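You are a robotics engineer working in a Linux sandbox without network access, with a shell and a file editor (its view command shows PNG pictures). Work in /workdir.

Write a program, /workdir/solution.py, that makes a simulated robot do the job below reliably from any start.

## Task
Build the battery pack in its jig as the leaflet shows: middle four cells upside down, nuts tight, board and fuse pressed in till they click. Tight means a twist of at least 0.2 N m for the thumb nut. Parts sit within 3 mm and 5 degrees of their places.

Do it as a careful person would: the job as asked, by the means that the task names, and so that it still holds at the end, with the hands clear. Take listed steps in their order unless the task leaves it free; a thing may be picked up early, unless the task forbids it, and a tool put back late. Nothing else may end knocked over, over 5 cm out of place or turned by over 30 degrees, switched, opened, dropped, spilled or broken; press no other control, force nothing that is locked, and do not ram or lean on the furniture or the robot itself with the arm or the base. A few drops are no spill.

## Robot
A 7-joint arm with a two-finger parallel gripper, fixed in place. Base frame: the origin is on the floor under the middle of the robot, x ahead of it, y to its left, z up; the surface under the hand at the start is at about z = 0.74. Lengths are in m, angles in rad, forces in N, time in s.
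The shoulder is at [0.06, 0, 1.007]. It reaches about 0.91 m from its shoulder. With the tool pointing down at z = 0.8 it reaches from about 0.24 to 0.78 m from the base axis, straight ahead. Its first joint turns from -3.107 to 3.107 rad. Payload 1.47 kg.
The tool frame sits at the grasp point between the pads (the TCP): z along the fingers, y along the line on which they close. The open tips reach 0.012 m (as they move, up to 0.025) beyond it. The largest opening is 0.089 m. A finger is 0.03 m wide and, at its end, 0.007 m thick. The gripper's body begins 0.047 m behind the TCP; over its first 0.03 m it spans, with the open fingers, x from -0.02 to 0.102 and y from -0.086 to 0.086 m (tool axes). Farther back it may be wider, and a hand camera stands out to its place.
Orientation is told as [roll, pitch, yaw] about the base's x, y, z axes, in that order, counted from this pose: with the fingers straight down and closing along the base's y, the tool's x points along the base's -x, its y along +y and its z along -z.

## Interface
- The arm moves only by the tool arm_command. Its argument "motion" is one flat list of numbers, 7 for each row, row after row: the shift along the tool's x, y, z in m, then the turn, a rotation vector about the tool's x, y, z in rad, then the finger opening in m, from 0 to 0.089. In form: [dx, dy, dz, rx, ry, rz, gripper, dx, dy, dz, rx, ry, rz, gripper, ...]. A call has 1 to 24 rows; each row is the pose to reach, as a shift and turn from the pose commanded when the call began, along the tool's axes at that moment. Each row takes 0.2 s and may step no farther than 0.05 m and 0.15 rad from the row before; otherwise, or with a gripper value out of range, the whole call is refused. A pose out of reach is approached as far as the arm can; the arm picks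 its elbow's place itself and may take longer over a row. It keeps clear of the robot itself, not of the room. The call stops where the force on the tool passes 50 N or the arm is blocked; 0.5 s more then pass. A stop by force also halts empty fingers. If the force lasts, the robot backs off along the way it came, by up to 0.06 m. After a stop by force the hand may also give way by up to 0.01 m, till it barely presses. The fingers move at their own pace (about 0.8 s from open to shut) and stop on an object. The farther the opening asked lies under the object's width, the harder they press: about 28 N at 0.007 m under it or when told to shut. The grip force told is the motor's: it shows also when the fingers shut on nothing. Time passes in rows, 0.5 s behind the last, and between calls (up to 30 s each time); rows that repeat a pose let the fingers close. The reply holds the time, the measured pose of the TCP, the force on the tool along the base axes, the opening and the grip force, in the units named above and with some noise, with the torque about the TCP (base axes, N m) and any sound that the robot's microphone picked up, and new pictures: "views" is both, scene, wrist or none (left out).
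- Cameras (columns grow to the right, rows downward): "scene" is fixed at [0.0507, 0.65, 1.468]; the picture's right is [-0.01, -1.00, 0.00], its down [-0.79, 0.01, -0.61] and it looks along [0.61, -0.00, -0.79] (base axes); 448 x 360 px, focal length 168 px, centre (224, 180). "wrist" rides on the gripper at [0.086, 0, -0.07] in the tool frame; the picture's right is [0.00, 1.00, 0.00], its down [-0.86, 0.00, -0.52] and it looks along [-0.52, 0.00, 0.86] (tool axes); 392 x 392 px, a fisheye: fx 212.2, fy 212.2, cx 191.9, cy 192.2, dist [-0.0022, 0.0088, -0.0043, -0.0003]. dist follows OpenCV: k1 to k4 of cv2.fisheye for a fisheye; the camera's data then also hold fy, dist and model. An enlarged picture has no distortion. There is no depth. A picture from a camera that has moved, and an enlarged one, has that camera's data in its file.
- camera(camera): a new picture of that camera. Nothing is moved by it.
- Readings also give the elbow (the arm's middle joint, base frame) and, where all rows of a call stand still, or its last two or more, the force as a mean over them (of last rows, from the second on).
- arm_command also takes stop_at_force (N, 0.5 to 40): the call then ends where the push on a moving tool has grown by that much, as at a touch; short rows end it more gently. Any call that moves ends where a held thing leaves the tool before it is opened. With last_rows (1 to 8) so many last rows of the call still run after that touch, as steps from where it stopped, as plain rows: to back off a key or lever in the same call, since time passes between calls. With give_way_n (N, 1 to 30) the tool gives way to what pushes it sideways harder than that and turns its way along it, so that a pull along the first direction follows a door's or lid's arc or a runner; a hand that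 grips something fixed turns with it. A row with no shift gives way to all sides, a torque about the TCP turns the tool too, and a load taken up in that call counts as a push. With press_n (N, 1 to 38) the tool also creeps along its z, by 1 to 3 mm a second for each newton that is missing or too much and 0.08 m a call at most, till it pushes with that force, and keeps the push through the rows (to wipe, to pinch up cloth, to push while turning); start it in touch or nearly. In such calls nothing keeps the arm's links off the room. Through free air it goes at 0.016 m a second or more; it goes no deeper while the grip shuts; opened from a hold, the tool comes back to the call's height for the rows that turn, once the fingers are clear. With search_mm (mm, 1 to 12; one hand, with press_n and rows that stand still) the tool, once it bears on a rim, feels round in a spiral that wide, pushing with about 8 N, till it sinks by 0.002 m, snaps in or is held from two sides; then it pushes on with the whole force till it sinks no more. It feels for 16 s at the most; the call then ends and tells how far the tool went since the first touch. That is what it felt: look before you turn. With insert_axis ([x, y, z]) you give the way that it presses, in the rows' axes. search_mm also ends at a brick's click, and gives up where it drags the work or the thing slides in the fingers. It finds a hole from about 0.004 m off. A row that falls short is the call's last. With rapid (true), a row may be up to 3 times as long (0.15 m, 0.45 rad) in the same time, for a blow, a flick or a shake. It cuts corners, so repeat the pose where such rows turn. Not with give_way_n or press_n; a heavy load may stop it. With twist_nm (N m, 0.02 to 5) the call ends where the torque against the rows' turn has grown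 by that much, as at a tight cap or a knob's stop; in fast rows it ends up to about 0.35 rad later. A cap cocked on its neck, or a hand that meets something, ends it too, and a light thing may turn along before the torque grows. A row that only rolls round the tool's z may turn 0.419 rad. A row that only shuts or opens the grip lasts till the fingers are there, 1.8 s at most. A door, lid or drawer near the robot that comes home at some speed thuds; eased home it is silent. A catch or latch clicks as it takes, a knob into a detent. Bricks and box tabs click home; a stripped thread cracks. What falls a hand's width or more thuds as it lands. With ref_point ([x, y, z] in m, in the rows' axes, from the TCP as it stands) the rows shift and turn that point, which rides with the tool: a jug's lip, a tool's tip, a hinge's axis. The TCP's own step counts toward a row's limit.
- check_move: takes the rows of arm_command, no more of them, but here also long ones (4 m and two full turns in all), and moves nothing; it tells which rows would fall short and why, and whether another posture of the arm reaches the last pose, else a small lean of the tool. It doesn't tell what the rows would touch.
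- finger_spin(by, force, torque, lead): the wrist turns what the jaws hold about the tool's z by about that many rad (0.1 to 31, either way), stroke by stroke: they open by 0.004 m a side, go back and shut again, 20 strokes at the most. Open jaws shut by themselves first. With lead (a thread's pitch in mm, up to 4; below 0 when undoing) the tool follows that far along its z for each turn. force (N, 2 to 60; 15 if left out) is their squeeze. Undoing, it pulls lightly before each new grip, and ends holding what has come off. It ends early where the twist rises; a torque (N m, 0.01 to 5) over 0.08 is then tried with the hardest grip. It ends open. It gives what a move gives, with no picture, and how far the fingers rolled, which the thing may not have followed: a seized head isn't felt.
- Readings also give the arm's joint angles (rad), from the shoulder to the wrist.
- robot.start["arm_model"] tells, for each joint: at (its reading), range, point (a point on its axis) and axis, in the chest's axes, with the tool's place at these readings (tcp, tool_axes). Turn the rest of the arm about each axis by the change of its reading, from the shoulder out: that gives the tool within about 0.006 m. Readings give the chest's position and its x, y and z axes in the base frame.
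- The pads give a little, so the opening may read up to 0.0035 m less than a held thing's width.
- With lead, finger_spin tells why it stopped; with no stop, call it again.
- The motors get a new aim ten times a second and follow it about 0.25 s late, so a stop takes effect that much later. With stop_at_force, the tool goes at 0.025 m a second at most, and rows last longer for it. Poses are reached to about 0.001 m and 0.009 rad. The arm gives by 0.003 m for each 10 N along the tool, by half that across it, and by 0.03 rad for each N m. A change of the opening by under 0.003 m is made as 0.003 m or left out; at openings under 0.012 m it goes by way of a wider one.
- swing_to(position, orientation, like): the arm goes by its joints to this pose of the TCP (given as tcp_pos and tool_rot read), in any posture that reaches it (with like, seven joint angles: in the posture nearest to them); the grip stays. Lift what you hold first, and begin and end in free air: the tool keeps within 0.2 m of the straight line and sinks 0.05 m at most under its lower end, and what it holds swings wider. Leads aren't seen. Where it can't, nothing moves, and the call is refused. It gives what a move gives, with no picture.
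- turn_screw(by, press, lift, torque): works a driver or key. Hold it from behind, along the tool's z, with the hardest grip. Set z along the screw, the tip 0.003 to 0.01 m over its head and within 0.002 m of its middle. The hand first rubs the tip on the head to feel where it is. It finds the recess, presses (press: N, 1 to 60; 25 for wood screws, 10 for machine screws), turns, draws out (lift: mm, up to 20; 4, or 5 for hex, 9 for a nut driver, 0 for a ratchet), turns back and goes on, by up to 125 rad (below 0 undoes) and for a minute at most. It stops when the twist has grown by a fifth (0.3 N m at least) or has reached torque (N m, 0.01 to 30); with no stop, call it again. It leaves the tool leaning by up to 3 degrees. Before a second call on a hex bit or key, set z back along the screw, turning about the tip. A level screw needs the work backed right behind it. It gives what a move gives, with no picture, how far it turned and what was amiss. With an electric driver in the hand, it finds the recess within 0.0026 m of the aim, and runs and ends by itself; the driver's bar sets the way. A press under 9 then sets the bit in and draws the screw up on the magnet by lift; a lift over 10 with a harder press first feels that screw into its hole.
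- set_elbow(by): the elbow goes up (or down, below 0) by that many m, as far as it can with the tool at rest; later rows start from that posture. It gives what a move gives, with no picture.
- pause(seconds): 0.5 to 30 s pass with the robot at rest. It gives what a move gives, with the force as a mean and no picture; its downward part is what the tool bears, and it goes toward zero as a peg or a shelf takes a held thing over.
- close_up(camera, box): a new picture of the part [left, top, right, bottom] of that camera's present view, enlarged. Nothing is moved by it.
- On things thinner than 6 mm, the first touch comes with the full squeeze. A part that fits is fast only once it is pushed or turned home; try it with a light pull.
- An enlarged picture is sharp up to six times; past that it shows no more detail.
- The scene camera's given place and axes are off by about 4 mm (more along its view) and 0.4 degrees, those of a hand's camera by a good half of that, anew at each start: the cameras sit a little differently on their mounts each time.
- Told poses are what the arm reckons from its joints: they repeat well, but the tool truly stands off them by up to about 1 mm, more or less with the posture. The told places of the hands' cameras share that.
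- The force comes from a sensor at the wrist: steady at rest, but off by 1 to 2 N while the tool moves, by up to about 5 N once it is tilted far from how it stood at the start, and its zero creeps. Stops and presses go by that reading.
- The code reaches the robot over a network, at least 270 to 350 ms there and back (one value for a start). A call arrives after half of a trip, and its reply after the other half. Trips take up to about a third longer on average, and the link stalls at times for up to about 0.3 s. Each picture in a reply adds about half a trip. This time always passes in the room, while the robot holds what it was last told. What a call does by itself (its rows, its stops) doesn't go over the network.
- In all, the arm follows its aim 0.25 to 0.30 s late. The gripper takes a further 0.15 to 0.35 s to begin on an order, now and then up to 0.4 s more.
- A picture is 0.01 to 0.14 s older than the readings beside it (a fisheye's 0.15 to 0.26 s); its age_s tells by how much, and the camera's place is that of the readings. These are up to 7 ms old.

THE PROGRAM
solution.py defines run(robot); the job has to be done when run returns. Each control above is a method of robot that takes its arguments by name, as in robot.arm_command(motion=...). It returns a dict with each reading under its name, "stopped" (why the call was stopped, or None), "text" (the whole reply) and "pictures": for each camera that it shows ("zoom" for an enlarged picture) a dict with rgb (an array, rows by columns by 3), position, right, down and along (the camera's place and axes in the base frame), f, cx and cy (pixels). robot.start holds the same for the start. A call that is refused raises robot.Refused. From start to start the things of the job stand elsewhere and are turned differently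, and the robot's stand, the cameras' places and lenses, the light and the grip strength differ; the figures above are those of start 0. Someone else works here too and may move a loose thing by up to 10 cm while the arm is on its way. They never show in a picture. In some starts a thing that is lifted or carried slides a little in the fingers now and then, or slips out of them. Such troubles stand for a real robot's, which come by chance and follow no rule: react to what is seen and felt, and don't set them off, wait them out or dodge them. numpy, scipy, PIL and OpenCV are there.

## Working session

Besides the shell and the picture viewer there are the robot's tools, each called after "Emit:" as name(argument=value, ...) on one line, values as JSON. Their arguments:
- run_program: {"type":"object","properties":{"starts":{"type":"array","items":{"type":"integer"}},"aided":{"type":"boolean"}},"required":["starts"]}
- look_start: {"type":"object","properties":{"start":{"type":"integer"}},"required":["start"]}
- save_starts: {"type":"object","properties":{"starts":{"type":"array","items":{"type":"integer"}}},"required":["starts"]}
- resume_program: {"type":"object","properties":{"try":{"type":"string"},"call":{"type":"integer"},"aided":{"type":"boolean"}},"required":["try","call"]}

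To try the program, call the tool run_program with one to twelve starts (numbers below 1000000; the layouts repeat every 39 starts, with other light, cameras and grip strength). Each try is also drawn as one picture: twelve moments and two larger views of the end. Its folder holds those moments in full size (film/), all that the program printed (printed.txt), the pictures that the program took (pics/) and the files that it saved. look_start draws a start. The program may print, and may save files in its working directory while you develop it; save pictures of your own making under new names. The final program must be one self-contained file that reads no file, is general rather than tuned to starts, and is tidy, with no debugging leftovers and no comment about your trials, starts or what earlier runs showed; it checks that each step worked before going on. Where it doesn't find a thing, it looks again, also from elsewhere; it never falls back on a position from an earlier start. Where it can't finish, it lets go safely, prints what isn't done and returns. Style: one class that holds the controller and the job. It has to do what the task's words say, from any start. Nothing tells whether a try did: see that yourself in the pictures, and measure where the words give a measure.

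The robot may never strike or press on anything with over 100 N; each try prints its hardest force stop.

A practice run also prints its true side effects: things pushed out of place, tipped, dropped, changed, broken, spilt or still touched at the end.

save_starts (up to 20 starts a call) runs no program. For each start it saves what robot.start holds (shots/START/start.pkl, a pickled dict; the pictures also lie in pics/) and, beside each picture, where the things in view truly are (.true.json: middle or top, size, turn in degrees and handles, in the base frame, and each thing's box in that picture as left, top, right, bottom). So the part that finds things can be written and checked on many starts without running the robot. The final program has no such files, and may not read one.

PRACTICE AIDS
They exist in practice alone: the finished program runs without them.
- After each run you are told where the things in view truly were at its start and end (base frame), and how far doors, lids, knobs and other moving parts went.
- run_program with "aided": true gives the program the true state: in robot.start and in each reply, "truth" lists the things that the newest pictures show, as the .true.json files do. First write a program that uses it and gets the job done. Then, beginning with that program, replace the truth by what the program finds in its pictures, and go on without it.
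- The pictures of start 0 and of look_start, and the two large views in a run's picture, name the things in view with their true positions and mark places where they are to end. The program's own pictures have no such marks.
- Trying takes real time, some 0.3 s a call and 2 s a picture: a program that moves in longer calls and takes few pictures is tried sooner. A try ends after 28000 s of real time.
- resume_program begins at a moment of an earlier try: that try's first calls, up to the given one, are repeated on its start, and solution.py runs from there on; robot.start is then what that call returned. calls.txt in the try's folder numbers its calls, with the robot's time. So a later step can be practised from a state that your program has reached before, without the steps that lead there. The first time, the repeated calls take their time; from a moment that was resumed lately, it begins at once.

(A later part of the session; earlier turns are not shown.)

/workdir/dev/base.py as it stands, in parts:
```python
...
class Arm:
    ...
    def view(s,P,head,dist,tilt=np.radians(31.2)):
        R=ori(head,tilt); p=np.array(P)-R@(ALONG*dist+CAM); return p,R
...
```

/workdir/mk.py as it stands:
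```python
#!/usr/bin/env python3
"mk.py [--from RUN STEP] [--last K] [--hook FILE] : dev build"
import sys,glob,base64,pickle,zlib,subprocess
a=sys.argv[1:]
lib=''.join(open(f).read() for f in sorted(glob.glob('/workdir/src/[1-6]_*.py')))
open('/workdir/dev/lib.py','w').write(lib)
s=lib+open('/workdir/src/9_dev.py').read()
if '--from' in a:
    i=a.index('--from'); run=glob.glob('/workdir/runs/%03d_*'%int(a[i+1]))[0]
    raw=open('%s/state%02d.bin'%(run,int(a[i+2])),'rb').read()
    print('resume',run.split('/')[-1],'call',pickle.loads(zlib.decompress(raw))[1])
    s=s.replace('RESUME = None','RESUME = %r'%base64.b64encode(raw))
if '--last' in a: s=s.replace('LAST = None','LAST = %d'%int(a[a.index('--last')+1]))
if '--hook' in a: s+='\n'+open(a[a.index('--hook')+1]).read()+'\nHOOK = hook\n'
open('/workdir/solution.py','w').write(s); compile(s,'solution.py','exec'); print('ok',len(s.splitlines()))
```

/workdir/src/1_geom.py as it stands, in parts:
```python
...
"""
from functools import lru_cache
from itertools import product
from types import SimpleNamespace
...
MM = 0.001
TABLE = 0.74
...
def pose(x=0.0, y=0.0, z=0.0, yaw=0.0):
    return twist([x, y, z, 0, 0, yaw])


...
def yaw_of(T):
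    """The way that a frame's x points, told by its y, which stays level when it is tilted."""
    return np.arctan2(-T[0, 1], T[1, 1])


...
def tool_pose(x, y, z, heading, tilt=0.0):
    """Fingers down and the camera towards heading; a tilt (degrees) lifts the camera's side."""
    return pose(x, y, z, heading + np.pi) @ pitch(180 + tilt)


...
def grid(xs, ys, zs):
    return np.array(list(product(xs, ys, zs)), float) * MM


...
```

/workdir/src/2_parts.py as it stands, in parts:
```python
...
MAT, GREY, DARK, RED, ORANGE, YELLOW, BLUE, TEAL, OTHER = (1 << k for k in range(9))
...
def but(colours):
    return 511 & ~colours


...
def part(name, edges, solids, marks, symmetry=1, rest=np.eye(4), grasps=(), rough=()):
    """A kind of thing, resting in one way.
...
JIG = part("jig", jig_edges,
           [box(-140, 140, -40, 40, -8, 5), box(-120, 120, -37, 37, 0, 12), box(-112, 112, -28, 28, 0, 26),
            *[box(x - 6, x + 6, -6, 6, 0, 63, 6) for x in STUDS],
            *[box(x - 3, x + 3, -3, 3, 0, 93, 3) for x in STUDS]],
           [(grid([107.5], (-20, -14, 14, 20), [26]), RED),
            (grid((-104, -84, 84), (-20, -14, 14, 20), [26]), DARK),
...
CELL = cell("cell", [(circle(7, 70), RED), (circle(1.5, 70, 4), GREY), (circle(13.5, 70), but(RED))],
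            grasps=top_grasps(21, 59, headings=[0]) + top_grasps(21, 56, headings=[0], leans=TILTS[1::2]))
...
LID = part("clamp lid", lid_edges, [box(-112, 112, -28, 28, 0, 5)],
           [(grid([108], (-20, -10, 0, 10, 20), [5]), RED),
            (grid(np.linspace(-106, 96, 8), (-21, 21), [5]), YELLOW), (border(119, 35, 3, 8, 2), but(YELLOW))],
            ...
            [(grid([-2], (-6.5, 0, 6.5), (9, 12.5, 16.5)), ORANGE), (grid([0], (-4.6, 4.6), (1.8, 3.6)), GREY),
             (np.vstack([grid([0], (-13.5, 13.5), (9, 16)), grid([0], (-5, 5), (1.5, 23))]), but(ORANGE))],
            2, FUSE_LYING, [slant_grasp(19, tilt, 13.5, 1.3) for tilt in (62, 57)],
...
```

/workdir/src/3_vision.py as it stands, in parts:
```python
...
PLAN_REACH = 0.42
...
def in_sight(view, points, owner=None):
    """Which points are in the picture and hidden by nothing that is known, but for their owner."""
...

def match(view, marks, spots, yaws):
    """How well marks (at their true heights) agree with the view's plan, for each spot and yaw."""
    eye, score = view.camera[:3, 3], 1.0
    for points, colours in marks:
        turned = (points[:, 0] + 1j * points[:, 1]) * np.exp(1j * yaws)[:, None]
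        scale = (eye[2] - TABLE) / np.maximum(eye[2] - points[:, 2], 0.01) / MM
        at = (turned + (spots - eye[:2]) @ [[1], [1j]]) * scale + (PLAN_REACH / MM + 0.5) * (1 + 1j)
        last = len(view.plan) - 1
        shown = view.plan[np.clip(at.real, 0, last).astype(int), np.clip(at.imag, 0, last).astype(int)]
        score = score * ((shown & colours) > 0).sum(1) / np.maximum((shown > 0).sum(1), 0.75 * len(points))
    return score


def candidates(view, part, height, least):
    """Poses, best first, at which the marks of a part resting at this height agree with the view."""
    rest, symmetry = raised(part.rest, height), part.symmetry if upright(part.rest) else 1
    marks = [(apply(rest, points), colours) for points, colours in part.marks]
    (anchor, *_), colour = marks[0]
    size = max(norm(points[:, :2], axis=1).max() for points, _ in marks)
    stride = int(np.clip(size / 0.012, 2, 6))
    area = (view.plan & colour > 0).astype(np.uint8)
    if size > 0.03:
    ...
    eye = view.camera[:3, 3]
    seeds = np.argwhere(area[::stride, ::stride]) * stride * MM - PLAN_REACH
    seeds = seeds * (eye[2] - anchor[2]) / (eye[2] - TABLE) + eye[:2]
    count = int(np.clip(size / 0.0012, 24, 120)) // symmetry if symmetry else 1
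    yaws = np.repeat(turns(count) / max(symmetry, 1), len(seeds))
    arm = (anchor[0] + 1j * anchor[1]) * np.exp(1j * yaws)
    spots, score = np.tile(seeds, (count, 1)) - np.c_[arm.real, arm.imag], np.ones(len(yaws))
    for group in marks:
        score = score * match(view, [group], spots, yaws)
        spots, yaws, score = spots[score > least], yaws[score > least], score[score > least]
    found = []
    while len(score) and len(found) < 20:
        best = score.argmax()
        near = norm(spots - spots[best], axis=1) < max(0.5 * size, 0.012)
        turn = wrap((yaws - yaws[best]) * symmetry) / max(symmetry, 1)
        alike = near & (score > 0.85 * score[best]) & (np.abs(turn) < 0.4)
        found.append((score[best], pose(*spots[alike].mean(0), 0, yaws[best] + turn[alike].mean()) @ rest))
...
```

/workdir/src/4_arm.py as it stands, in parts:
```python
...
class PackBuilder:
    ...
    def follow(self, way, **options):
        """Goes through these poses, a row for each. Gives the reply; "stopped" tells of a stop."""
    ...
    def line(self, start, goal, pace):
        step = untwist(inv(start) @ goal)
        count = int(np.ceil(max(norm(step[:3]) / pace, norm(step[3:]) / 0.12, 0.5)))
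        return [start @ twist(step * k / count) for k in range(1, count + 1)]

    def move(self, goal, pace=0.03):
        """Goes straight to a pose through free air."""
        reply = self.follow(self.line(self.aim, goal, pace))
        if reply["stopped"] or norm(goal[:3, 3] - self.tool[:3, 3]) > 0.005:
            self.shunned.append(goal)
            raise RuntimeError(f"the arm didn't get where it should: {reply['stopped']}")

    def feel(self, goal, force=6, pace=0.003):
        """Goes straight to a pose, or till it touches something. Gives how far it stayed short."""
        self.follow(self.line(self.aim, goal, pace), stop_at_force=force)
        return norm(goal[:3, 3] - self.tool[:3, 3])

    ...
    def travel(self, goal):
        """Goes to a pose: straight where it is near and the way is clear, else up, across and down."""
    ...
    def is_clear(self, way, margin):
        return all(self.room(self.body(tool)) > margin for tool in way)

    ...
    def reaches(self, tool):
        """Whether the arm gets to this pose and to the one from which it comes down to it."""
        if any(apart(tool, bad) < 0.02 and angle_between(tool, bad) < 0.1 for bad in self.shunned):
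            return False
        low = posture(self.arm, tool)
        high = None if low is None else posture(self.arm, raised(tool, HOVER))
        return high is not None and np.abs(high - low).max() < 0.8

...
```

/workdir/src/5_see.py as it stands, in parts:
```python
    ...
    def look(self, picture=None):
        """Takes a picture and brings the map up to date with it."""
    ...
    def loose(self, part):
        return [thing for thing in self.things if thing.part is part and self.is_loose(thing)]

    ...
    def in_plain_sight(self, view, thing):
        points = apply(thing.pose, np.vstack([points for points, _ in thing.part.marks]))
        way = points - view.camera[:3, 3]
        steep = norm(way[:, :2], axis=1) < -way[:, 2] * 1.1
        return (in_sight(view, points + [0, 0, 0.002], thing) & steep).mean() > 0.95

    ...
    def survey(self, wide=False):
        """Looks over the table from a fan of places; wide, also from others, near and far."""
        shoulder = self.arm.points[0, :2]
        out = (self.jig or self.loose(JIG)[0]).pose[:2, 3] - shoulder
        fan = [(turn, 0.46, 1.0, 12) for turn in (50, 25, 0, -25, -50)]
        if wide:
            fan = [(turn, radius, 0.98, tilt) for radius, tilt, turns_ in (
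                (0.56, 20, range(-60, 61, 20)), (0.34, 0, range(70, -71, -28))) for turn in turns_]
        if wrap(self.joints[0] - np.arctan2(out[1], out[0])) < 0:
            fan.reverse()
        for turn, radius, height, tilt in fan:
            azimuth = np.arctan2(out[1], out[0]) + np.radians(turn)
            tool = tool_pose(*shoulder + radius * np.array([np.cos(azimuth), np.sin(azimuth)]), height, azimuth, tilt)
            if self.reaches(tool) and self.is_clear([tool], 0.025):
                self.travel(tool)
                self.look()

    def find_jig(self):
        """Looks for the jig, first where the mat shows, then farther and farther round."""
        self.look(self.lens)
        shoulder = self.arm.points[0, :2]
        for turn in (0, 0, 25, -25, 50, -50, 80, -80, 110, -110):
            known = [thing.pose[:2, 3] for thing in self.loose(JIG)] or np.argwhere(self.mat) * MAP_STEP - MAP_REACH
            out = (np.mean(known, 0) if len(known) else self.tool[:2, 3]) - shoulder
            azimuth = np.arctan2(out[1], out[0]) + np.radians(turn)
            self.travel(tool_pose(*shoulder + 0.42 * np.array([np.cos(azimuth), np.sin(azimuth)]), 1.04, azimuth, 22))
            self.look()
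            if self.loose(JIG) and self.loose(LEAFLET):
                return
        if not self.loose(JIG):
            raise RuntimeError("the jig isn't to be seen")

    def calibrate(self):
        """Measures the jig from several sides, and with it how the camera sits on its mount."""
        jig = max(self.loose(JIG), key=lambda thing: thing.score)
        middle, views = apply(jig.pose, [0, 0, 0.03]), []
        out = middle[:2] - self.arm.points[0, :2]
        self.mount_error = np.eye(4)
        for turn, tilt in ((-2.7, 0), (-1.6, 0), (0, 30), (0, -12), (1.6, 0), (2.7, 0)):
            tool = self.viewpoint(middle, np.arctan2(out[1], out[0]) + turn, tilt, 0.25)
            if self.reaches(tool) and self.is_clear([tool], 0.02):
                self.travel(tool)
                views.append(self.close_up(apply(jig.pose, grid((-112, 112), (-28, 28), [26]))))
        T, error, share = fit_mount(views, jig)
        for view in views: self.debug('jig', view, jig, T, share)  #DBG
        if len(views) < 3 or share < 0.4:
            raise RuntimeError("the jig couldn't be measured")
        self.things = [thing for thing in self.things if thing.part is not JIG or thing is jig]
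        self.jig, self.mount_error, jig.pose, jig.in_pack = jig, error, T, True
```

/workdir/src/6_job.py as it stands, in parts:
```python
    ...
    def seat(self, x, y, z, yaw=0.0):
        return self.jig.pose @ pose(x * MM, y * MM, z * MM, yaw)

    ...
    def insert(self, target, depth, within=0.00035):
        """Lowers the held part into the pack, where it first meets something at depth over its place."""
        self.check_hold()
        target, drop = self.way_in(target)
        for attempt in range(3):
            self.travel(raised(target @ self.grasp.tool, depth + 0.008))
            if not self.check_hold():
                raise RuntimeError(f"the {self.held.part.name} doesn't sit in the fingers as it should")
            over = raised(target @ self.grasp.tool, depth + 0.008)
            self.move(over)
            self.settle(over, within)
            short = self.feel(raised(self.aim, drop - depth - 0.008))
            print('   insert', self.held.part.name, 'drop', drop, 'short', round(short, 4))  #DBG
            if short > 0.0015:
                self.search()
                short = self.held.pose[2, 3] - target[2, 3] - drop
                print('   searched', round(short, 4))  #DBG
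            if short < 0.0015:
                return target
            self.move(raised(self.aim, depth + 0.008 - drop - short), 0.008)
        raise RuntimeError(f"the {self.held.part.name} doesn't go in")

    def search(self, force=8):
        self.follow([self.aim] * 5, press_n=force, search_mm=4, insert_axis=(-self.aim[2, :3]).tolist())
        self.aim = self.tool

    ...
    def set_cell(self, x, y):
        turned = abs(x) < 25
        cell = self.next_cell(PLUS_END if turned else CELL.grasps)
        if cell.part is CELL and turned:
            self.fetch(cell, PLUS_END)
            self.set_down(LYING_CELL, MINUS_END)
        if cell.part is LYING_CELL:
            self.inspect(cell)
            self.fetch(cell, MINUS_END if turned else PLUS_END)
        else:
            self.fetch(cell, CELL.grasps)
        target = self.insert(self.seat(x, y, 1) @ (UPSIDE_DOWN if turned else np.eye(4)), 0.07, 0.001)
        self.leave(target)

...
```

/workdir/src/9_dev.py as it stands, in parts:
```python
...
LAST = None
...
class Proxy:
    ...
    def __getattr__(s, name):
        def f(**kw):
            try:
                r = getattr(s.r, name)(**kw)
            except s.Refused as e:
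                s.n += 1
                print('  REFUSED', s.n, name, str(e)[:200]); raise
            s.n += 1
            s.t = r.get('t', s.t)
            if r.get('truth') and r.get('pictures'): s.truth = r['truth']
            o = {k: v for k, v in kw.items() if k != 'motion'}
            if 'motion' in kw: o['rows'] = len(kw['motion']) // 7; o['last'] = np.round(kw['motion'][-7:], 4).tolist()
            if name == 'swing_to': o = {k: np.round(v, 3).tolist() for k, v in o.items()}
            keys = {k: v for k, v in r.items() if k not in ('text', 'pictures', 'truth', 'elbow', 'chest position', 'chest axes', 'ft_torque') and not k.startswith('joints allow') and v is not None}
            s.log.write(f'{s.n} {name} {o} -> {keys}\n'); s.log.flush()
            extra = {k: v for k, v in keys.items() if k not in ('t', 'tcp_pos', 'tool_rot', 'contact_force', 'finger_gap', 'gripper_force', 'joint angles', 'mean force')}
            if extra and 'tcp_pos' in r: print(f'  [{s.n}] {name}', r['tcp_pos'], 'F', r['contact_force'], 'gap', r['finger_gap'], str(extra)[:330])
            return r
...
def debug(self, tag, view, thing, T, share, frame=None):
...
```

View /workdir/pics/a.png

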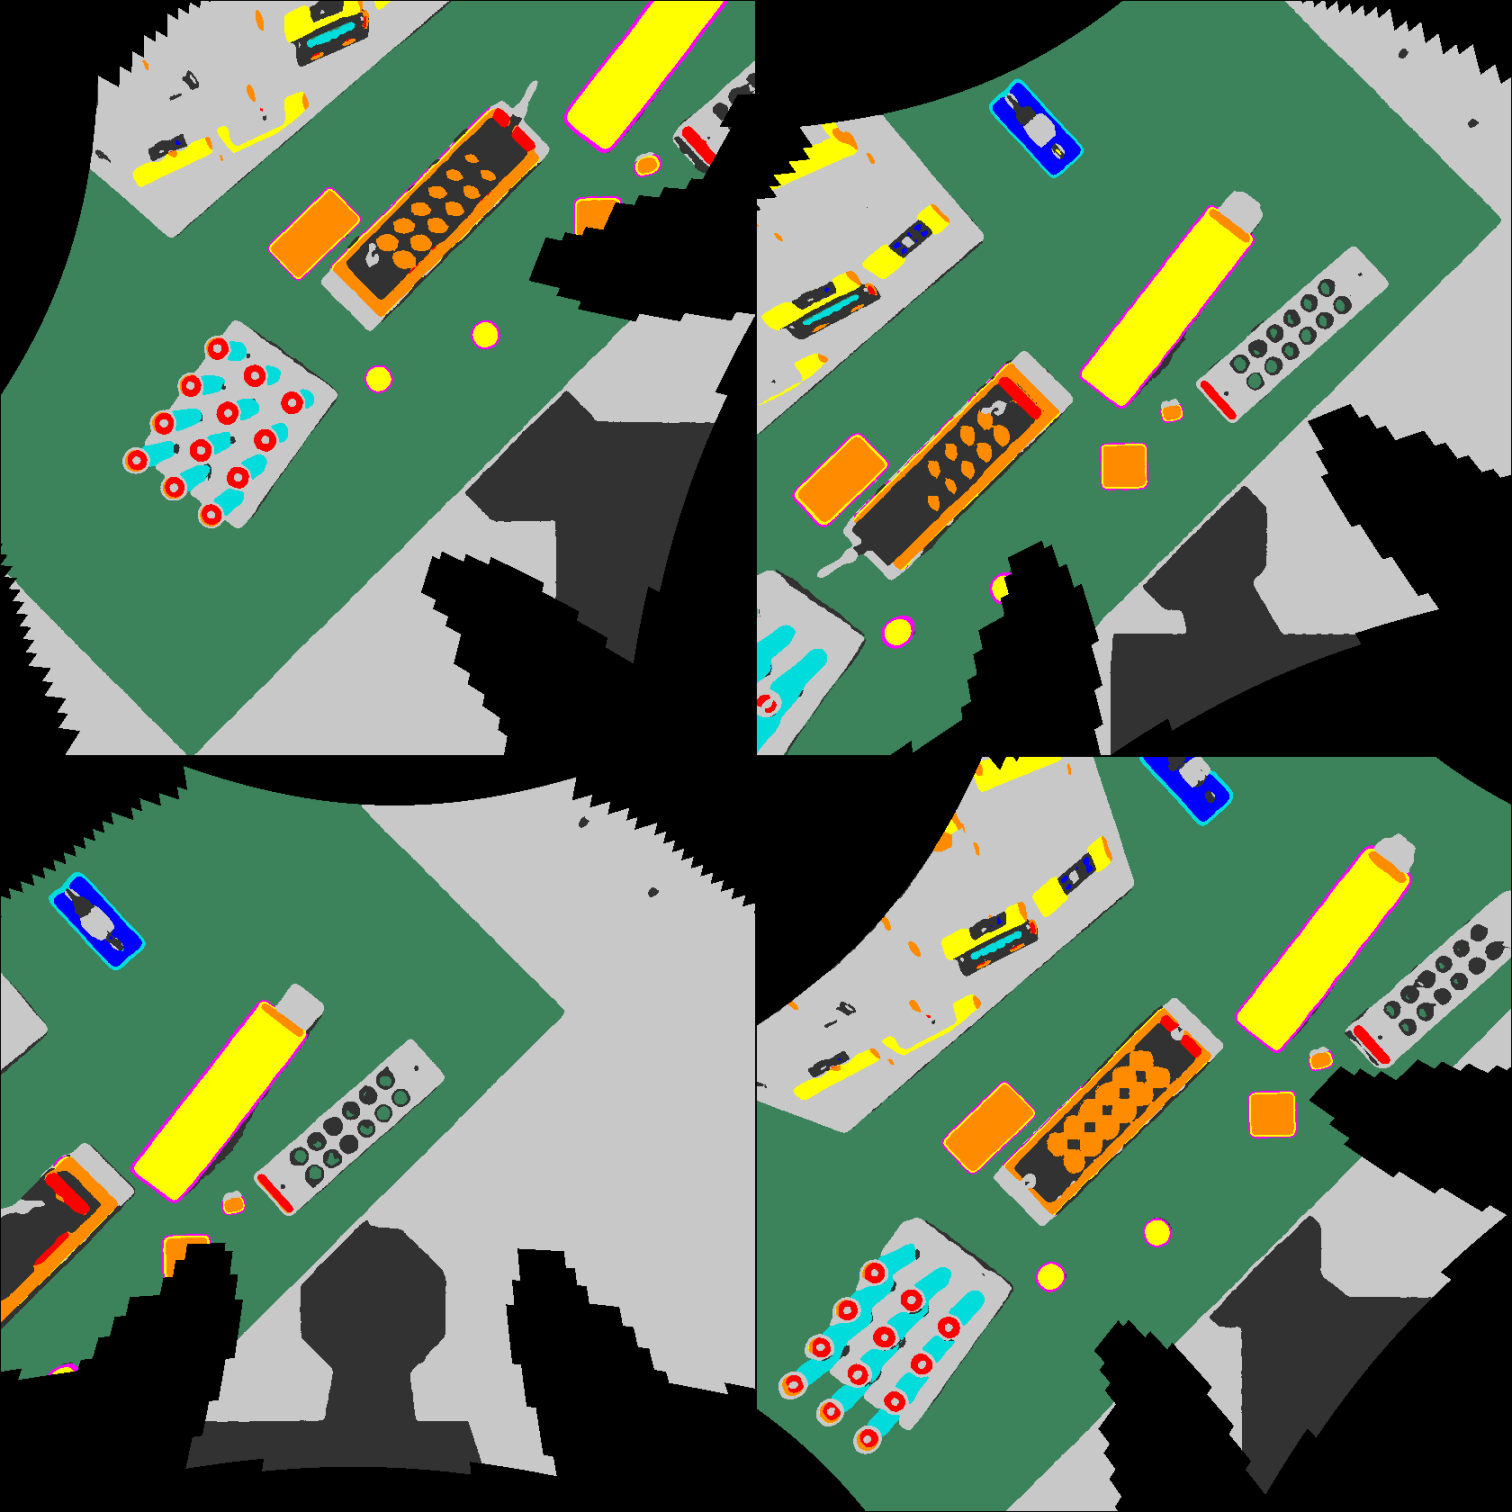

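```bash
cd /workdir && cat > dev/ed.py <<'E'
def ed(path,*pairs):
    p='/workdir/src/'+path; s=open(p).read()
    for a,b in zip(pairs[::2],pairs[1::2]):
        assert s.count(a)==1,(path,s.count(a),a[:80])
        s=s.replace(a,b)
    open(p,'w').write(s)
def rep(path,start,end,new):
    "replace from start up to (not including) end"
    p='/workdir/src/'+path; s=open(p).read()
    assert s.count(start)==1,(path,s.count(start),start)
    a=s.index(start); b=s.index(end,a+1) if end else len(s)
    open(p,'w').write(s[:a]+new+s[b:])
E
python3 - <<'E'
import sys; sys.path.insert(0,'/workdir/dev')
from ed import *
ed('2_parts.py',"[(grid([108], (-20, -10, 0, 10, 20), [5]), RED),","[(grid([108], (-20, -10, 0, 10, 20), [5]), RED | ORANGE),",
"""             (np.vstack([grid([0], (-13.5, 13.5), (9, 16)), grid([0], (-5, 5), (1.5, 23))]), but(ORANGE))],""",
"""             (grid([0], (-14, 14), (9, 12.5, 16)), but(ORANGE | RED)), (grid([0], (-5, 5), (1.5, 24)), but(ORANGE | RED))],""")
rep('3_vision.py','def match(view','def candidates','''def on_plan(view, places, heights):
    """The plan's colours for points at these places (x + iy) and heights."""
    eye, last = view.camera[:3, 3], len(view.plan) - 1
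    scale = (eye[2] - TABLE) / np.maximum(eye[2] - heights, 0.01) / MM
    at = (places - eye[0] - 1j * eye[1]) * scale + (PLAN_REACH / MM + 0.5) * (1 + 1j)
    return view.plan[np.clip(at.real, 0, last).astype(int), np.clip(at.imag, 0, last).astype(int)]


def match(view, points, colours, spots, yaws):
    """The share of these marks that show their colours, for each spot and yaw."""
    places = (points[:, 0] + 1j * points[:, 1]) * np.exp(1j * yaws)[:, None] + spots @ [[1], [1j]]
    shown = on_plan(view, places, points[:, 2])
    return ((shown & colours) > 0).sum(1) / np.maximum((shown > 0).sum(1), 0.75 * len(points))


''')
ed('3_vision.py',"score = score * match(view, [group], spots, yaws)","score = score * match(view, *group, spots, yaws)")
ed('5_see.py',"""        return (in_sight(view, points + [0, 0, 0.002], thing) & steep).mean() > 0.95""",
"""        shown = on_plan(view, points[:, 0] + 1j * points[:, 1], points[:, 2]) > 0
        return (in_sight(view, points + [0, 0, 0.002], thing) & steep & shown).mean() > 0.95""",
"fan = [(turn, 0.46, 1.0, 12) for turn in (50, 25, 0, -25, -50)]","fan = [(turn, 0.52, 1.02, 20) for turn in (40, 20, 0, -20, -40)]",
"""            if self.reaches(tool) and self.is_clear([tool], 0.025):
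                self.travel(tool)
                self.look()
""","""            self.look_from(tool)

    def look_from(self, tool):
        if self.reaches(tool) and self.is_clear([tool], 0.025):
            with suppress(RuntimeError):
                self.travel(tool)
            self.look()
""",
"""            self.travel(tool_pose(*shoulder + 0.42 * np.array([np.cos(azimuth), np.sin(azimuth)]), 1.04, azimuth, 22))
            self.look()
""","""            self.look_from(tool_pose(*shoulder + 0.44 * np.array([np.cos(azimuth), np.sin(azimuth)]), 1.05, azimuth, 26))
""","for turn in (0, 0, 25, -25, 50, -50, 80, -80, 110, -110):","for turn in (0, -20, 20, 0, -45, 45, -80, 80):",
"""            azimuth = np.arctan2(out[1], out[0]) + np.radians(turn)
            self.look_from(tool_pose(*shoulder + 0.44""","""            azimuth = np.arctan2(out[1], out[0]) + np.radians(turn if searched or not self.loose(JIG) else 0)
            searched = bool(self.loose(JIG))
            self.look_from(tool_pose(*shoulder + 0.44""",
"""        self.look(self.lens)
        shoulder = self.arm.points[0, :2]
""","""        self.look(self.lens)
        shoulder, searched = self.arm.points[0, :2], False
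""")
ed('1_geom.py',"from functools import lru_cache\n","from contextlib import suppress\nfrom functools import lru_cache\n")
rep('4_arm.py','    def move(self','    def feel(','''    def move(self, goal, pace=0.03):
        """Goes straight to a pose through free air."""
        for _ in range(2):
            stopped = self.follow(self.line(self.aim, goal, pace))["stopped"]
            if stopped or norm(goal[:3, 3] - self.tool[:3, 3]) < 0.002:
                break
        if stopped or norm(goal[:3, 3] - self.tool[:3, 3]) > 0.005:
            self.shunned.append(goal)
            raise RuntimeError(f"the arm didn't get where it should: {stopped}")

''')
ed('6_job.py',"""            if short > 0.0015:
                self.search()""","""            if short > 0.008:
                self.search()""","""            if short < 0.0015:
                return target""","""            if short < 0.008:
                return target""","self.seat(x, y, 1)","self.seat(x, y, 5)")
ed('9_dev.py',"""                s.n += 1
                print('  REFUSED'""","""                print('  REFUSED'""",
"""extra = {k: v for k, v in keys.items() if k not in""","""extra = {k: (v[:75] if k == 'stopped' else v) for k, v in keys.items() if not k.startswith('stopped in') and k not in""")
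ed('5_see.py',"        for view in views: self.debug('jig', view, jig, T, share)  #DBG\n","        for view in views[2:3]: self.debug('jig', view, jig, T, share)  #DBG\n")
E
cat >> src/9_dev.py <<'E'
    for t in b.things:
        if not t.in_pack: print('   map', t.part.name, round(t.score, 2), t.pose[:3, 3].round(3), round(np.degrees(yaw_of(t.pose)))) if LAST == 0 and (t.part is not CELL or t.pose[2, 3] < 0.742) else 0
    print('   cells', len(b.loose(CELL)))
E
./mk.py --last 0
```

```text
ok 1489
```

Emit:
run_program(starts=[1,2,3,4], aided=true)

```text
start 1: the program ran to its end; ended at 49 s after 28 calls; force stops 0; side effects: none; picture: runs/008_start1/film.png
truly, at the start (base frame, m): round cell middle [0.14, 0.494, 0.779], turned -114.0 degrees; round cell middle [0.17, 0.465, 0.779], turned -67.0 degrees; round cell middle [0.201, 0.436, 0.779], turned -20.0 degrees; round cell middle [0.231, 0.407, 0.779], turned -113.0 degrees; round cell middle [0.189, 0.66, 0.775], turned 169.0 degrees; round cell middle [0.199, 0.495, 0.779], turned -19.0 degrees; round cell middle [0.23, 0.466, 0.779], turned -112.0 degrees; round cell middle [0.26, 0.437, 0.779], turned -65.0 degrees; round cell middle [0.29, 0.604, 0.775], turned 8.0 degrees; round cell middle [0.228, 0.525, 0.779], turned -111.0 degrees; round cell middle [0.259, 0.496, 0.779], turned -64.0 degrees; round cell middle [0.289, 0.467, 0.779], turned -17.0 degrees; upper cell holder middle [0.525, 0.014, 0.747], turned -48.0 degrees; long copper strip middle [0.403, 0.248, 0.75], turned 110.0 degrees; short copper strip middle [0.489, 0.408, 0.75], turned -78.0 degrees; clamp lid middle [0.588, 0.163, 0.76], turned -44.0 degrees
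truly, at the end (base frame, m): round cell middle [0.14, 0.494, 0.779], turned -114.0 degrees; round cell middle [0.17, 0.465, 0.779], turned -67.0 degrees; round cell middle [0.201, 0.436, 0.779], turned -20.0 degrees; round cell middle [0.231, 0.407, 0.779], turned -113.0 degrees; round cell middle [0.189, 0.66, 0.775], turned 169.0 degrees; round cell middle [0.199, 0.495, 0.779], turned -19.0 degrees; round cell middle [0.23, 0.466, 0.779], turned -112.0 degrees; round cell middle [0.26, 0.437, 0.779], turned -65.0 degrees; round cell middle [0.29, 0.604, 0.775], turned 8.0 degrees; round cell middle [0.228, 0.525, 0.779], turned -111.0 degrees; round cell middle [0.259, 0.496, 0.779], turned -64.0 degrees; round cell middle [0.289, 0.467, 0.779], turned -17.0 degrees; upper cell holder middle [0.525, 0.014, 0.747], turned -48.0 degrees; long copper strip middle [0.403, 0.248, 0.75], turned 110.0 degrees; short copper strip middle [0.489, 0.408, 0.75], turned -78.0 degrees; clamp lid middle [0.588, 0.163, 0.76], turned -44.0 degrees
cell 1.0 [0.259 0.436 0.74 ] 0
   new cell 1.0 [0.288 0.466 0.74 ] 0
   new upper cell holder 0.8 [0.527 0.012 0.74 ] -46
   new clamp lid 0.86 [0.573 0.176 0.758] 137
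   new lying cell 0.88 [0.285 0.591 0.75 ] 83
   new long copper strip 1.0 [0.401 0.245 0.74 ] 110
   new short copper strip 1.0 [0.488 0.405 0.74 ] 10
   new thumb nut 1.0 [0.148 0.399 0.74 ] 0
   new thumb nut 1.0 [0.242 0.274 0.74 ] 0
   new fuse 0.78 [0.658 0.38  0.742] 112
   new fuse 0.78 [0.385 0.447 0.742] 165
   new leaflet 1.0 [0.637 0.378 0.74 ] -53
   new tray 0.95 [0.209 0.487 0.74 ] 136
   gone cell [0.229 0.465 0.74 ]
   new lying cell 1.0 [0.2   0.643 0.75 ] 123
   new fuse 0.78 [0.313 0.417 0.742] -15
   gone cell [0.229 0.405 0.74 ]
   gone cell [0.259 0.436 0.74 ]
   gone cell [0.288 0.466 0.74 ]
   gone fuse [0.385 0.447 0.742]
   new fuse 1.0 [ 0.659 -0.003  0.742] -135
   new jig 0.8 [0.43  0.348 0.748] -45
   new cell 1.0 [0.198 0.497 0.744] 0
   new cell 1.0 [0.229 0.408 0.744] 0
   new cell 1.0 [0.229 0.468 0.744] 0
   new cell 1.0 [0.257 0.498 0.744] 0
   new cell 1.0 [0.259 0.439 0.744] 0
   new cell 1.0 [0.289 0.469 0.744] 0
   gone lying cell [0.285 0.591 0.75 ]
   new cell 1.0 [0.138 0.495 0.744] 0
   new cell 1.0 [0.168 0.466 0.744] 0
   new cell 1.0 [0.187 0.661 0.74 ] 0
   new cell 1.0 [0.227 0.526 0.744] 0
   new cell 1.0 [0.289 0.605 0.74 ] 0
   gone cell [0.198 0.497 0.744]
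   gone cell [0.229 0.468 0.744]
   gone cell [0.168 0.466 0.744]
   gone cell [0.227 0.526 0.744]
   gone cell [0.289 0.605 0.74 ]
   new circuit board 1.0 [0.839 0.136 0.74 ] 85
mount [ 2.34  2.19 -0.71  3.79 -0.95 -1.32] own [0.21 0.19 0.17 0.15 0.13 0.12]
  [28] jig jig share 0.71 change [ 1.4 -2.   0.2] [0.  0.  0.1] at [0.4312 0.3461 0.7907]
== end call 28 t 48.3 cpu 8
   map cell 1.0 [0.199 0.435 0.74 ] 0
   map upper cell holder 1.0 [0.525 0.013 0.74 ] -48
   map clamp lid 1.0 [0.584 0.17  0.758] 137
   map lid rest 1.0 [0.573 0.176 0.758] 137
   map long copper strip 1.0 [0.402 0.25  0.74 ] 110
   map short copper strip 1.0 [0.487 0.41  0.74 ] 11
   map thumb nut 1.0 [0.149 0.404 0.74 ] 0
   map thumb nut 1.0 [0.242 0.279 0.74 ] 0
   map fuse 0.78 [0.658 0.38  0.742] 112
   map leaflet 1.0 [0.638 0.377 0.74 ] -53
   map tray 0.75 [0.207 0.487 0.74 ] 137
   map lying cell 1.0 [0.2   0.643 0.75 ] 123
   map fuse 0.78 [0.313 0.417 0.742] -15
   map fuse 1.0 [ 0.659 -0.003  0.742] -135
   map cell 1.0 [0.187 0.661 0.74 ] 0
   map circuit board 1.0 [0.839 0.136 0.74 ] 85
   cells 7

start 2: the program ran to its end; ended at 47 s after 26 calls; force stops 0; side effects: none; picture: runs/008_start2/film.png
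truly, at the start (base frame, m): round cell middle [0.099, 0.587, 0.779], turned -116.0 degrees; round cell middle [0.128, 0.557, 0.779], turned -69.0 degrees; round cell middle [0.157, 0.526, 0.779], turned -22.0 degrees; round cell middle [0.186, 0.496, 0.779], turned -115.0 degrees; round cell middle [0.13, 0.616, 0.779], turned -68.0 degrees; round cell middle [0.159, 0.586, 0.779], turned -21.0 degrees; round cell middle [0.188, 0.555, 0.779], turned -114.0 degrees; round cell middle [0.217, 0.525, 0.779], turned -67.0 degrees; round cell middle [0.219, 0.734, 0.775], turned -152.0 degrees; round cell middle [0.189, 0.615, 0.779], turned -113.0 degrees; round cell middle [0.218, 0.584, 0.779], turned -66.0 degrees; round cell middle [0.247, 0.554, 0.779], turned -19.0 degrees; upper cell holder middle [0.482, 0.062, 0.747], turned -30.0 degrees; long copper strip middle [0.256, 0.298, 0.75], turned 121.0 degrees; short copper strip middle [0.395, 0.484, 0.75], turned 51.0 degrees; clamp lid middle [0.53, 0.177, 0.76], turned -45.0 degrees
truly, at the end (base frame, m): round cell middle [0.099, 0.587, 0.779], turned -116.0 degrees; round cell middle [0.128, 0.557, 0.779], turned -69.0 degrees; round cell middle [0.157, 0.526, 0.779], turned -22.0 degrees; round cell middle [0.186, 0.496, 0.779], turned -115.0 degrees; round cell middle [0.13, 0.616, 0.779], turned -68.0 degrees; round cell middle [0.159, 0.586, 0.779], turned -21.0 degrees; round cell middle [0.188, 0.555, 0.779], turned -114.0 degrees; round cell middle [0.217, 0.525, 0.779], turned -67.0 degrees; round cell middle [0.219, 0.734, 0.775], turned -152.0 degrees; round cell middle [0.189, 0.615, 0.779], turned -113.0 degrees; round cell middle [0.218, 0.584, 0.779], turned -66.0 degrees; round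 cell middle [0.247, 0.554, 0.779], turned -19.0 degrees; upper cell holder middle [0.482, 0.062, 0.747], turned -30.0 degrees; long copper strip middle [0.256, 0.298, 0.75], turned 121.0 degrees; short copper strip middle [0.395, 0.484, 0.75], turned 51.0 degrees; clamp lid middle [0.53, 0.177, 0.76], turned -45.0 degrees
1.0 [0.132 0.56  0.74 ] 0
   new cell 1.0 [0.135 0.62  0.74 ] 0
   new cell 1.0 [0.162 0.529 0.74 ] 0
   new cell 1.0 [0.192 0.497 0.74 ] 0
   new cell 1.0 [0.195 0.618 0.74 ] 0
   new short copper strip 1.0 [0.399 0.485 0.74 ] 54
   new leaflet 1.0 [0.493 0.526 0.74 ] -40
   new jig 1.0 [0.365 0.417 0.748] -45
   new tray 0.95 [0.175 0.576 0.74 ] 133
   gone cell [0.103 0.59  0.74 ]
   new cell 1.0 [0.191 0.557 0.744] 0
   new cell 1.0 [0.221 0.526 0.744] 0
   new cell 1.0 [0.222 0.585 0.744] 0
   new cell 1.0 [0.251 0.555 0.744] 0
   new clamp lid 1.0 [0.535 0.175 0.758] -45
   gone lying cell [0.206 0.725 0.75 ]
   new lying cell 0.81 [0.227 0.715 0.75 ] 102
   gone cell [0.193 0.616 0.744]
   gone cell [0.221 0.526 0.744]
   gone cell [0.222 0.585 0.744]
   gone cell [0.251 0.555 0.744]
   new cell 1.0 [0.103 0.59  0.744] 0
   gone lying cell [0.227 0.715 0.75 ]
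   new cell 1.0 [0.163 0.588 0.744] 0
   new cell 1.0 [0.193 0.616 0.744] 0
   new cell 1.0 [0.22  0.526 0.744] 0
   new cell 1.0 [0.222 0.586 0.744] 0
   new cell 1.0 [0.223 0.734 0.74 ] 0
   new cell 1.0 [0.251 0.555 0.744] 0
   gone cell [0.132 0.56  0.74 ]
   gone cell [0.135 0.62  0.74 ]
   gone cell [0.162 0.529 0.74 ]
   gone cell [0.192 0.497 0.74 ]
   gone cell [0.191 0.557 0.744]
   gone cell [0.163 0.588 0.744]
   gone cell [0.193 0.616 0.744]
   gone cell [0.223 0.734 0.74 ]
   new lying cell 0.94 [0.233 0.715 0.75 ] 120
   new fuse 1.0 [0.539 0.273 0.742] -38
   new circuit board 1.0 [0.781 0.293 0.74 ] 65
   new lying cell 0.86 [0.221 0.477 0.772] 150
   new upper cell holder 1.0 [0.485 0.059 0.74 ] -30
   new fuse 0.89 [0.634 0.104 0.765] 165
mount [-1.29  1.11  0.21 -0.42 -3.08 -1.  ] own [0.18 0.18 0.17 0.12 0.1  0.03]
  [26] jig jig share 0.57 change [-2.7 -0.1  0.5] [-0.  -0.   0.1] at [0.362  0.4174 0.791 ]
== end call 26 t 46.0 cpu 7
   map long copper strip 1.0 [0.259 0.299 0.74 ] 121
   map thumb nut 1.0 [0.102 0.488 0.74 ] 0
   map thumb nut 1.0 [0.198 0.416 0.74 ] 0
   map short copper strip 1.0 [0.399 0.485 0.74 ] 54
   map leaflet 1.0 [0.485 0.53  0.74 ] -40
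   map tray 0.95 [0.175 0.576 0.74 ] 133
   map clamp lid 1.0 [0.535 0.175 0.758] -45
   map lid rest 1.0 [0.535 0.175 0.758] -45
   map lying cell 0.94 [0.233 0.715 0.75 ] 120
   map fuse 1.0 [0.539 0.273 0.742] -38
   map circuit board 1.0 [0.781 0.293 0.74 ] 65
   map lying cell 0.86 [0.221 0.477 0.772] 150
   map upper cell holder 1.0 [0.485 0.059 0.74 ] -30
   map fuse 0.89 [0.634 0.104 0.765] 165
   cells 4

start 3: the program ran to its end; ended at 70 s after 41 calls; force stops 0; side effects: none; picture: runs/008_start3/film.png
truly, at the start (base frame, m): round cell middle [0.16, 0.615, 0.779], turned -133.0 degrees; round cell middle [0.179, 0.577, 0.779], turned -86.0 degrees; round cell middle [0.199, 0.54, 0.779], turned -39.0 degrees; round cell middle [0.218, 0.502, 0.779], turned -132.0 degrees; round cell middle [0.198, 0.634, 0.779], turned -85.0 degrees; round cell middle [0.217, 0.596, 0.779], turned -38.0 degrees; round cell middle [0.236, 0.559, 0.779], turned -131.0 degrees; round cell middle [0.255, 0.522, 0.779], turned -84.0 degrees; round cell middle [0.235, 0.653, 0.779], turned -37.0 degrees; round cell middle [0.254, 0.616, 0.779], turned -130.0 degrees; round cell middle [0.273, 0.578, 0.779], turned -83.0 degrees; round cell middle [0.362, 0.525, 0.775], turned 51.0 degrees; upper cell holder middle [0.577, 0.045, 0.747], turned -58.0 degrees; long copper strip middle [0.317, 0.363, 0.75], turned -52.0 degrees; short copper strip middle [0.638, 0.287, 0.75], turned -106.0 degrees; clamp lid middle [0.618, 0.171, 0.76], turned -53.0 degrees
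truly, at the end (base frame, m): round cell middle [0.16, 0.615, 0.779], turned -133.0 degrees; round cell middle [0.179, 0.577, 0.779], turned -86.0 degrees; round cell middle [0.199, 0.54, 0.779], turned -39.0 degrees; round cell middle [0.218, 0.502, 0.779], turned -132.0 degrees; round cell middle [0.198, 0.634, 0.779], turned -85.0 degrees; round cell middle [0.217, 0.596, 0.779], turned -38.0 degrees; round cell middle [0.236, 0.559, 0.779], turned -131.0 degrees; round cell middle [0.255, 0.522, 0.779], turned -84.0 degrees; round cell middle [0.235, 0.653, 0.779], turned -37.0 degrees; round cell middle [0.254, 0.616, 0.779], turned -130.0 degrees; round cell middle [0.273, 0.578, 0.779], turned -83.0 degrees; round cell middle [0.362, 0.525, 0.775], turned 51.0 degrees; upper cell holder middle [0.577, 0.045, 0.747], turned -58.0 degrees; long copper strip middle [0.317, 0.363, 0.75], turned -52.0 degrees; short copper strip middle [0.638, 0.287, 0.75], turned -106.0 degrees; clamp lid middle [0.618, 0.171, 0.76], turned -53.0 degrees
 new jig 1.0 [0.467 0.383 0.748] -45
   new cell 1.0 [0.362 0.526 0.74 ] 0
   new clamp lid 1.0 [0.622 0.17  0.758] -53
   new short copper strip 1.0 [0.641 0.287 0.74 ] 74
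   gone cell [0.217 0.599 0.744]
   new upper cell holder 1.0 [0.582 0.04  0.74 ] -58
   new circuit board 1.0 [0.743 0.214 0.74 ] 117
   new fuse 0.78 [0.778 0.397 0.742] 98
   new fuse 0.78 [0.724 0.525 0.742] -55
   gone cell [0.179 0.579 0.744]
   new fuse 1.0 [0.866 0.14  0.742] -120
   gone cell [0.362 0.526 0.74 ]
   new cell 1.0 [0.179 0.579 0.744] 0
   new cell 1.0 [0.217 0.598 0.744] 0
  REFUSED 13 swing_to it found no way there; nothing moved
  REFUSED 14 swing_to it found no way there; nothing moved
  REFUSED 15 swing_to it found no way there; nothing moved
  REFUSED 16 swing_to it found no way there; nothing moved
   gone cell [0.196 0.636 0.744]
   gone cell [0.198 0.541 0.744]
   gone cell [0.217 0.504 0.744]
   gone cell [0.235 0.56  0.744]
   gone cell [0.235 0.656 0.744]
   gone cell [0.254 0.618 0.744]
   gone cell [0.255 0.523 0.744]
   gone cell [0.274 0.58  0.744]
   gone cell [0.217 0.598 0.744]
   gone lying cell [0.25  0.513 0.772]
   new cell 1.0 [0.199 0.541 0.744] 0
   new cell 1.0 [0.198 0.635 0.744] 0
   new cell 1.0 [0.218 0.504 0.744] 0
   new cell 1.0 [0.217 0.599 0.744] 0
   new cell 1.0 [0.235 0.655 0.744] 0
   new cell 1.0 [0.236 0.56  0.744] 0
   new cell 1.0 [0.255 0.618 0.744] 0
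   new cell 1.0 [0.256 0.523 0.744] 0
   new cell 1.0 [0.274 0.58  0.744] 0
   new cell 1.0 [0.364 0.526 0.74 ] 0
   new leaflet 1.0 [0.651 0.44  0.74 ] -44
mount [ 0.88  0.5   1.6   1.04 -1.48  0.18] own [0.06 0.09 0.14 0.07 0.04 0.09]
  [37] jig jig share 0.86 change [ 0.7 -0.7  0.9] [-0.  -0.  -0.6] at [0.4666 0.3817 0.7914]
== end call 37 t 69.7 cpu 13
   map lying cell 0.83 [0.137 0.594 0.772] 45
   map lying cell 0.8 [0.157 0.569 0.772] 20
   map thumb nut 1.0 [0.178 0.423 0.74 ] 0
   map thumb nut 1.0 [0.267 0.31  0.74 ] 0
   map tray 0.77 [0.225 0.579 0.74 ] 117
   map long copper strip 1.0 [0.316 0.364 0.74 ] 128
   map clamp lid 1.0 [0.618 0.172 0.758] -53
   map lid rest 1.0 [0.622 0.17  0.758] -53
   map short copper strip 1.0 [0.641 0.287 0.74 ] 74
   map upper cell holder 1.0 [0.579 0.046 0.74 ] -58
   map circuit board 1.0 [0.743 0.214 0.74 ] 117
   map fuse 0.78 [0.778 0.397 0.742] 98
   map fuse 0.78 [0.724 0.525 0.742] -55
   map fuse 1.0 [0.864 0.14  0.742] -113
   map cell 1.0 [0.364 0.526 0.74 ] 0
   map leaflet 0.83 [0.645 0.445 0.74 ] -43
   cells 12

start 4: the program ran to its end; ended at 43 s after 24 calls; force stops 0; side effects: none; picture: runs/008_start4/film.png
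truly, at the start (base frame, m): round cell middle [0.327, 0.622, 0.779], turned -121.0 degrees; round cell middle [0.353, 0.589, 0.779], turned -74.0 degrees; round cell middle [0.38, 0.557, 0.779], turned -27.0 degrees; round cell middle [0.406, 0.524, 0.779], turned -120.0 degrees; round cell middle [0.36, 0.648, 0.779], turned -73.0 degrees; round cell middle [0.386, 0.616, 0.779], turned -26.0 degrees; round cell middle [0.412, 0.583, 0.779], turned -119.0 degrees; round cell middle [0.439, 0.55, 0.779], turned -72.0 degrees; round cell middle [0.392, 0.675, 0.779], turned -25.0 degrees; round cell middle [0.419, 0.642, 0.779], turned -118.0 degrees; round cell middle [0.445, 0.609, 0.779], turned -71.0 degrees; round cell middle [0.471, 0.577, 0.779], turned -24.0 degrees; upper cell holder middle [0.588, 0.082, 0.747], turned -43.0 degrees; long copper strip middle [0.454, 0.324, 0.75], turned -111.0 degrees; short copper strip middle [0.651, 0.247, 0.75], turned 81.0 degrees; clamp lid middle [0.762, 0.125, 0.76], turned -36.0 degrees
truly, at the end (base frame, m): round cell middle [0.327, 0.622, 0.779], turned -121.0 degrees; round cell middle [0.353, 0.589, 0.779], turned -74.0 degrees; round cell middle [0.38, 0.557, 0.779], turned -27.0 degrees; round cell middle [0.406, 0.524, 0.779], turned -120.0 degrees; round cell middle [0.36, 0.648, 0.779], turned -73.0 degrees; round cell middle [0.386, 0.616, 0.779], turned -26.0 degrees; round cell middle [0.412, 0.583, 0.779], turned -119.0 degrees; round cell middle [0.439, 0.55, 0.779], turned -72.0 degrees; round cell middle [0.392, 0.675, 0.779], turned -25.0 degrees; round cell middle [0.419, 0.642, 0.779], turned -118.0 degrees; round cell middle [0.445, 0.609, 0.779], turned -71.0 degrees; round cell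 middle [0.471, 0.577, 0.779], turned -24.0 degrees; upper cell holder middle [0.588, 0.082, 0.747], turned -43.0 degrees; long copper strip middle [0.454, 0.324, 0.75], turned -111.0 degrees; short copper strip middle [0.651, 0.247, 0.75], turned 81.0 degrees; clamp lid middle [0.762, 0.125, 0.76], turned -36.0 degrees
== step 0 finding the jig and the parts call 0 t 0 cpu 0
   new tray 0.88 [0.388 0.591 0.74 ] 129
   new cell 1.0 [0.327 0.622 0.744] 0
   new cell 1.0 [0.353 0.59  0.744] 0
   new long copper strip 0.96 [0.454 0.326 0.74 ] 69
   new thumb nut 1.0 [0.252 0.461 0.74 ] 0
   new thumb nut 1.0 [0.28  0.521 0.74 ] 0
   new fuse 0.83 [0.481 0.5   0.742] -75
   new cell 1.0 [0.379 0.556 0.744] 0
   new cell 1.0 [0.385 0.615 0.744] 0
   new short copper strip 0.93 [0.65  0.248 0.74 ] 78
   new leaflet 1.0 [0.655 0.399 0.74 ] -56
   new jig 0.83 [0.536 0.381 0.748] -45
   gone cell [0.327 0.622 0.744]
   gone cell [0.385 0.615 0.744]
   new cell 1.0 [0.406 0.522 0.744] 0
   new cell 1.0 [0.439 0.548 0.744] 0
   new upper cell holder 1.0 [0.589 0.081 0.74 ] -43
   gone cell [0.439 0.548 0.744]
   new cell 1.0 [0.327 0.621 0.744] 0
   new cell 1.0 [0.36  0.647 0.744] 0
   new cell 1.0 [0.386 0.615 0.744] 0
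   new cell 1.0 [0.393 0.673 0.744] 0
   new cell 1.0 [0.412 0.582 0.744] 0
   new cell 1.0 [0.419 0.641 0.744] 0
   new cell 1.0 [0.439 0.549 0.744] 0
   new cell 1.0 [0.445 0.609 0.744] 0
   new cell 1.0 [0.471 0.576 0.744] 0
   new clamp lid 1.0 [0.762 0.124 0.758] -36
   new fuse 1.0 [ 0.717 -0.012  0.742] 110
   new circuit board 1.0 [0.897 0.192 0.74 ] -162
mount [-0.97 -0.05 -0.8   2.14 -0.4  -0.5 ] own [0.08 0.11 0.23 0.12 0.07 0.01]
  [24] jig jig share 0.92 change [ 0.6  0.7 -0. ] [-0.  -0.  -0.1] at [0.5374 0.3818 0.7905]
== end call 24 t 42.6 cpu 8
   map tray 0.95 [0.399 0.598 0.74 ] 129
   map long copper strip 1.0 [0.454 0.324 0.74 ] 70
   map thumb nut 1.0 [0.252 0.461 0.74 ] 0
   map thumb nut 1.0 [0.282 0.515 0.74 ] 0
   map fuse 0.83 [0.481 0.5   0.742] -75
   map short copper strip 1.0 [0.65  0.247 0.74 ] -10
   map leaflet 1.0 [0.65  0.407 0.74 ] -56
   map upper cell holder 1.0 [0.589 0.081 0.74 ] -43
   map clamp lid 1.0 [0.762 0.124 0.758] -36
   map lid rest 1.0 [0.762 0.124 0.758] -36
   map fuse 1.0 [ 0.717 -0.012  0.742] 110
   map circuit board 1.0 [0.897 0.192 0.74 ] -162
   cells 12
```

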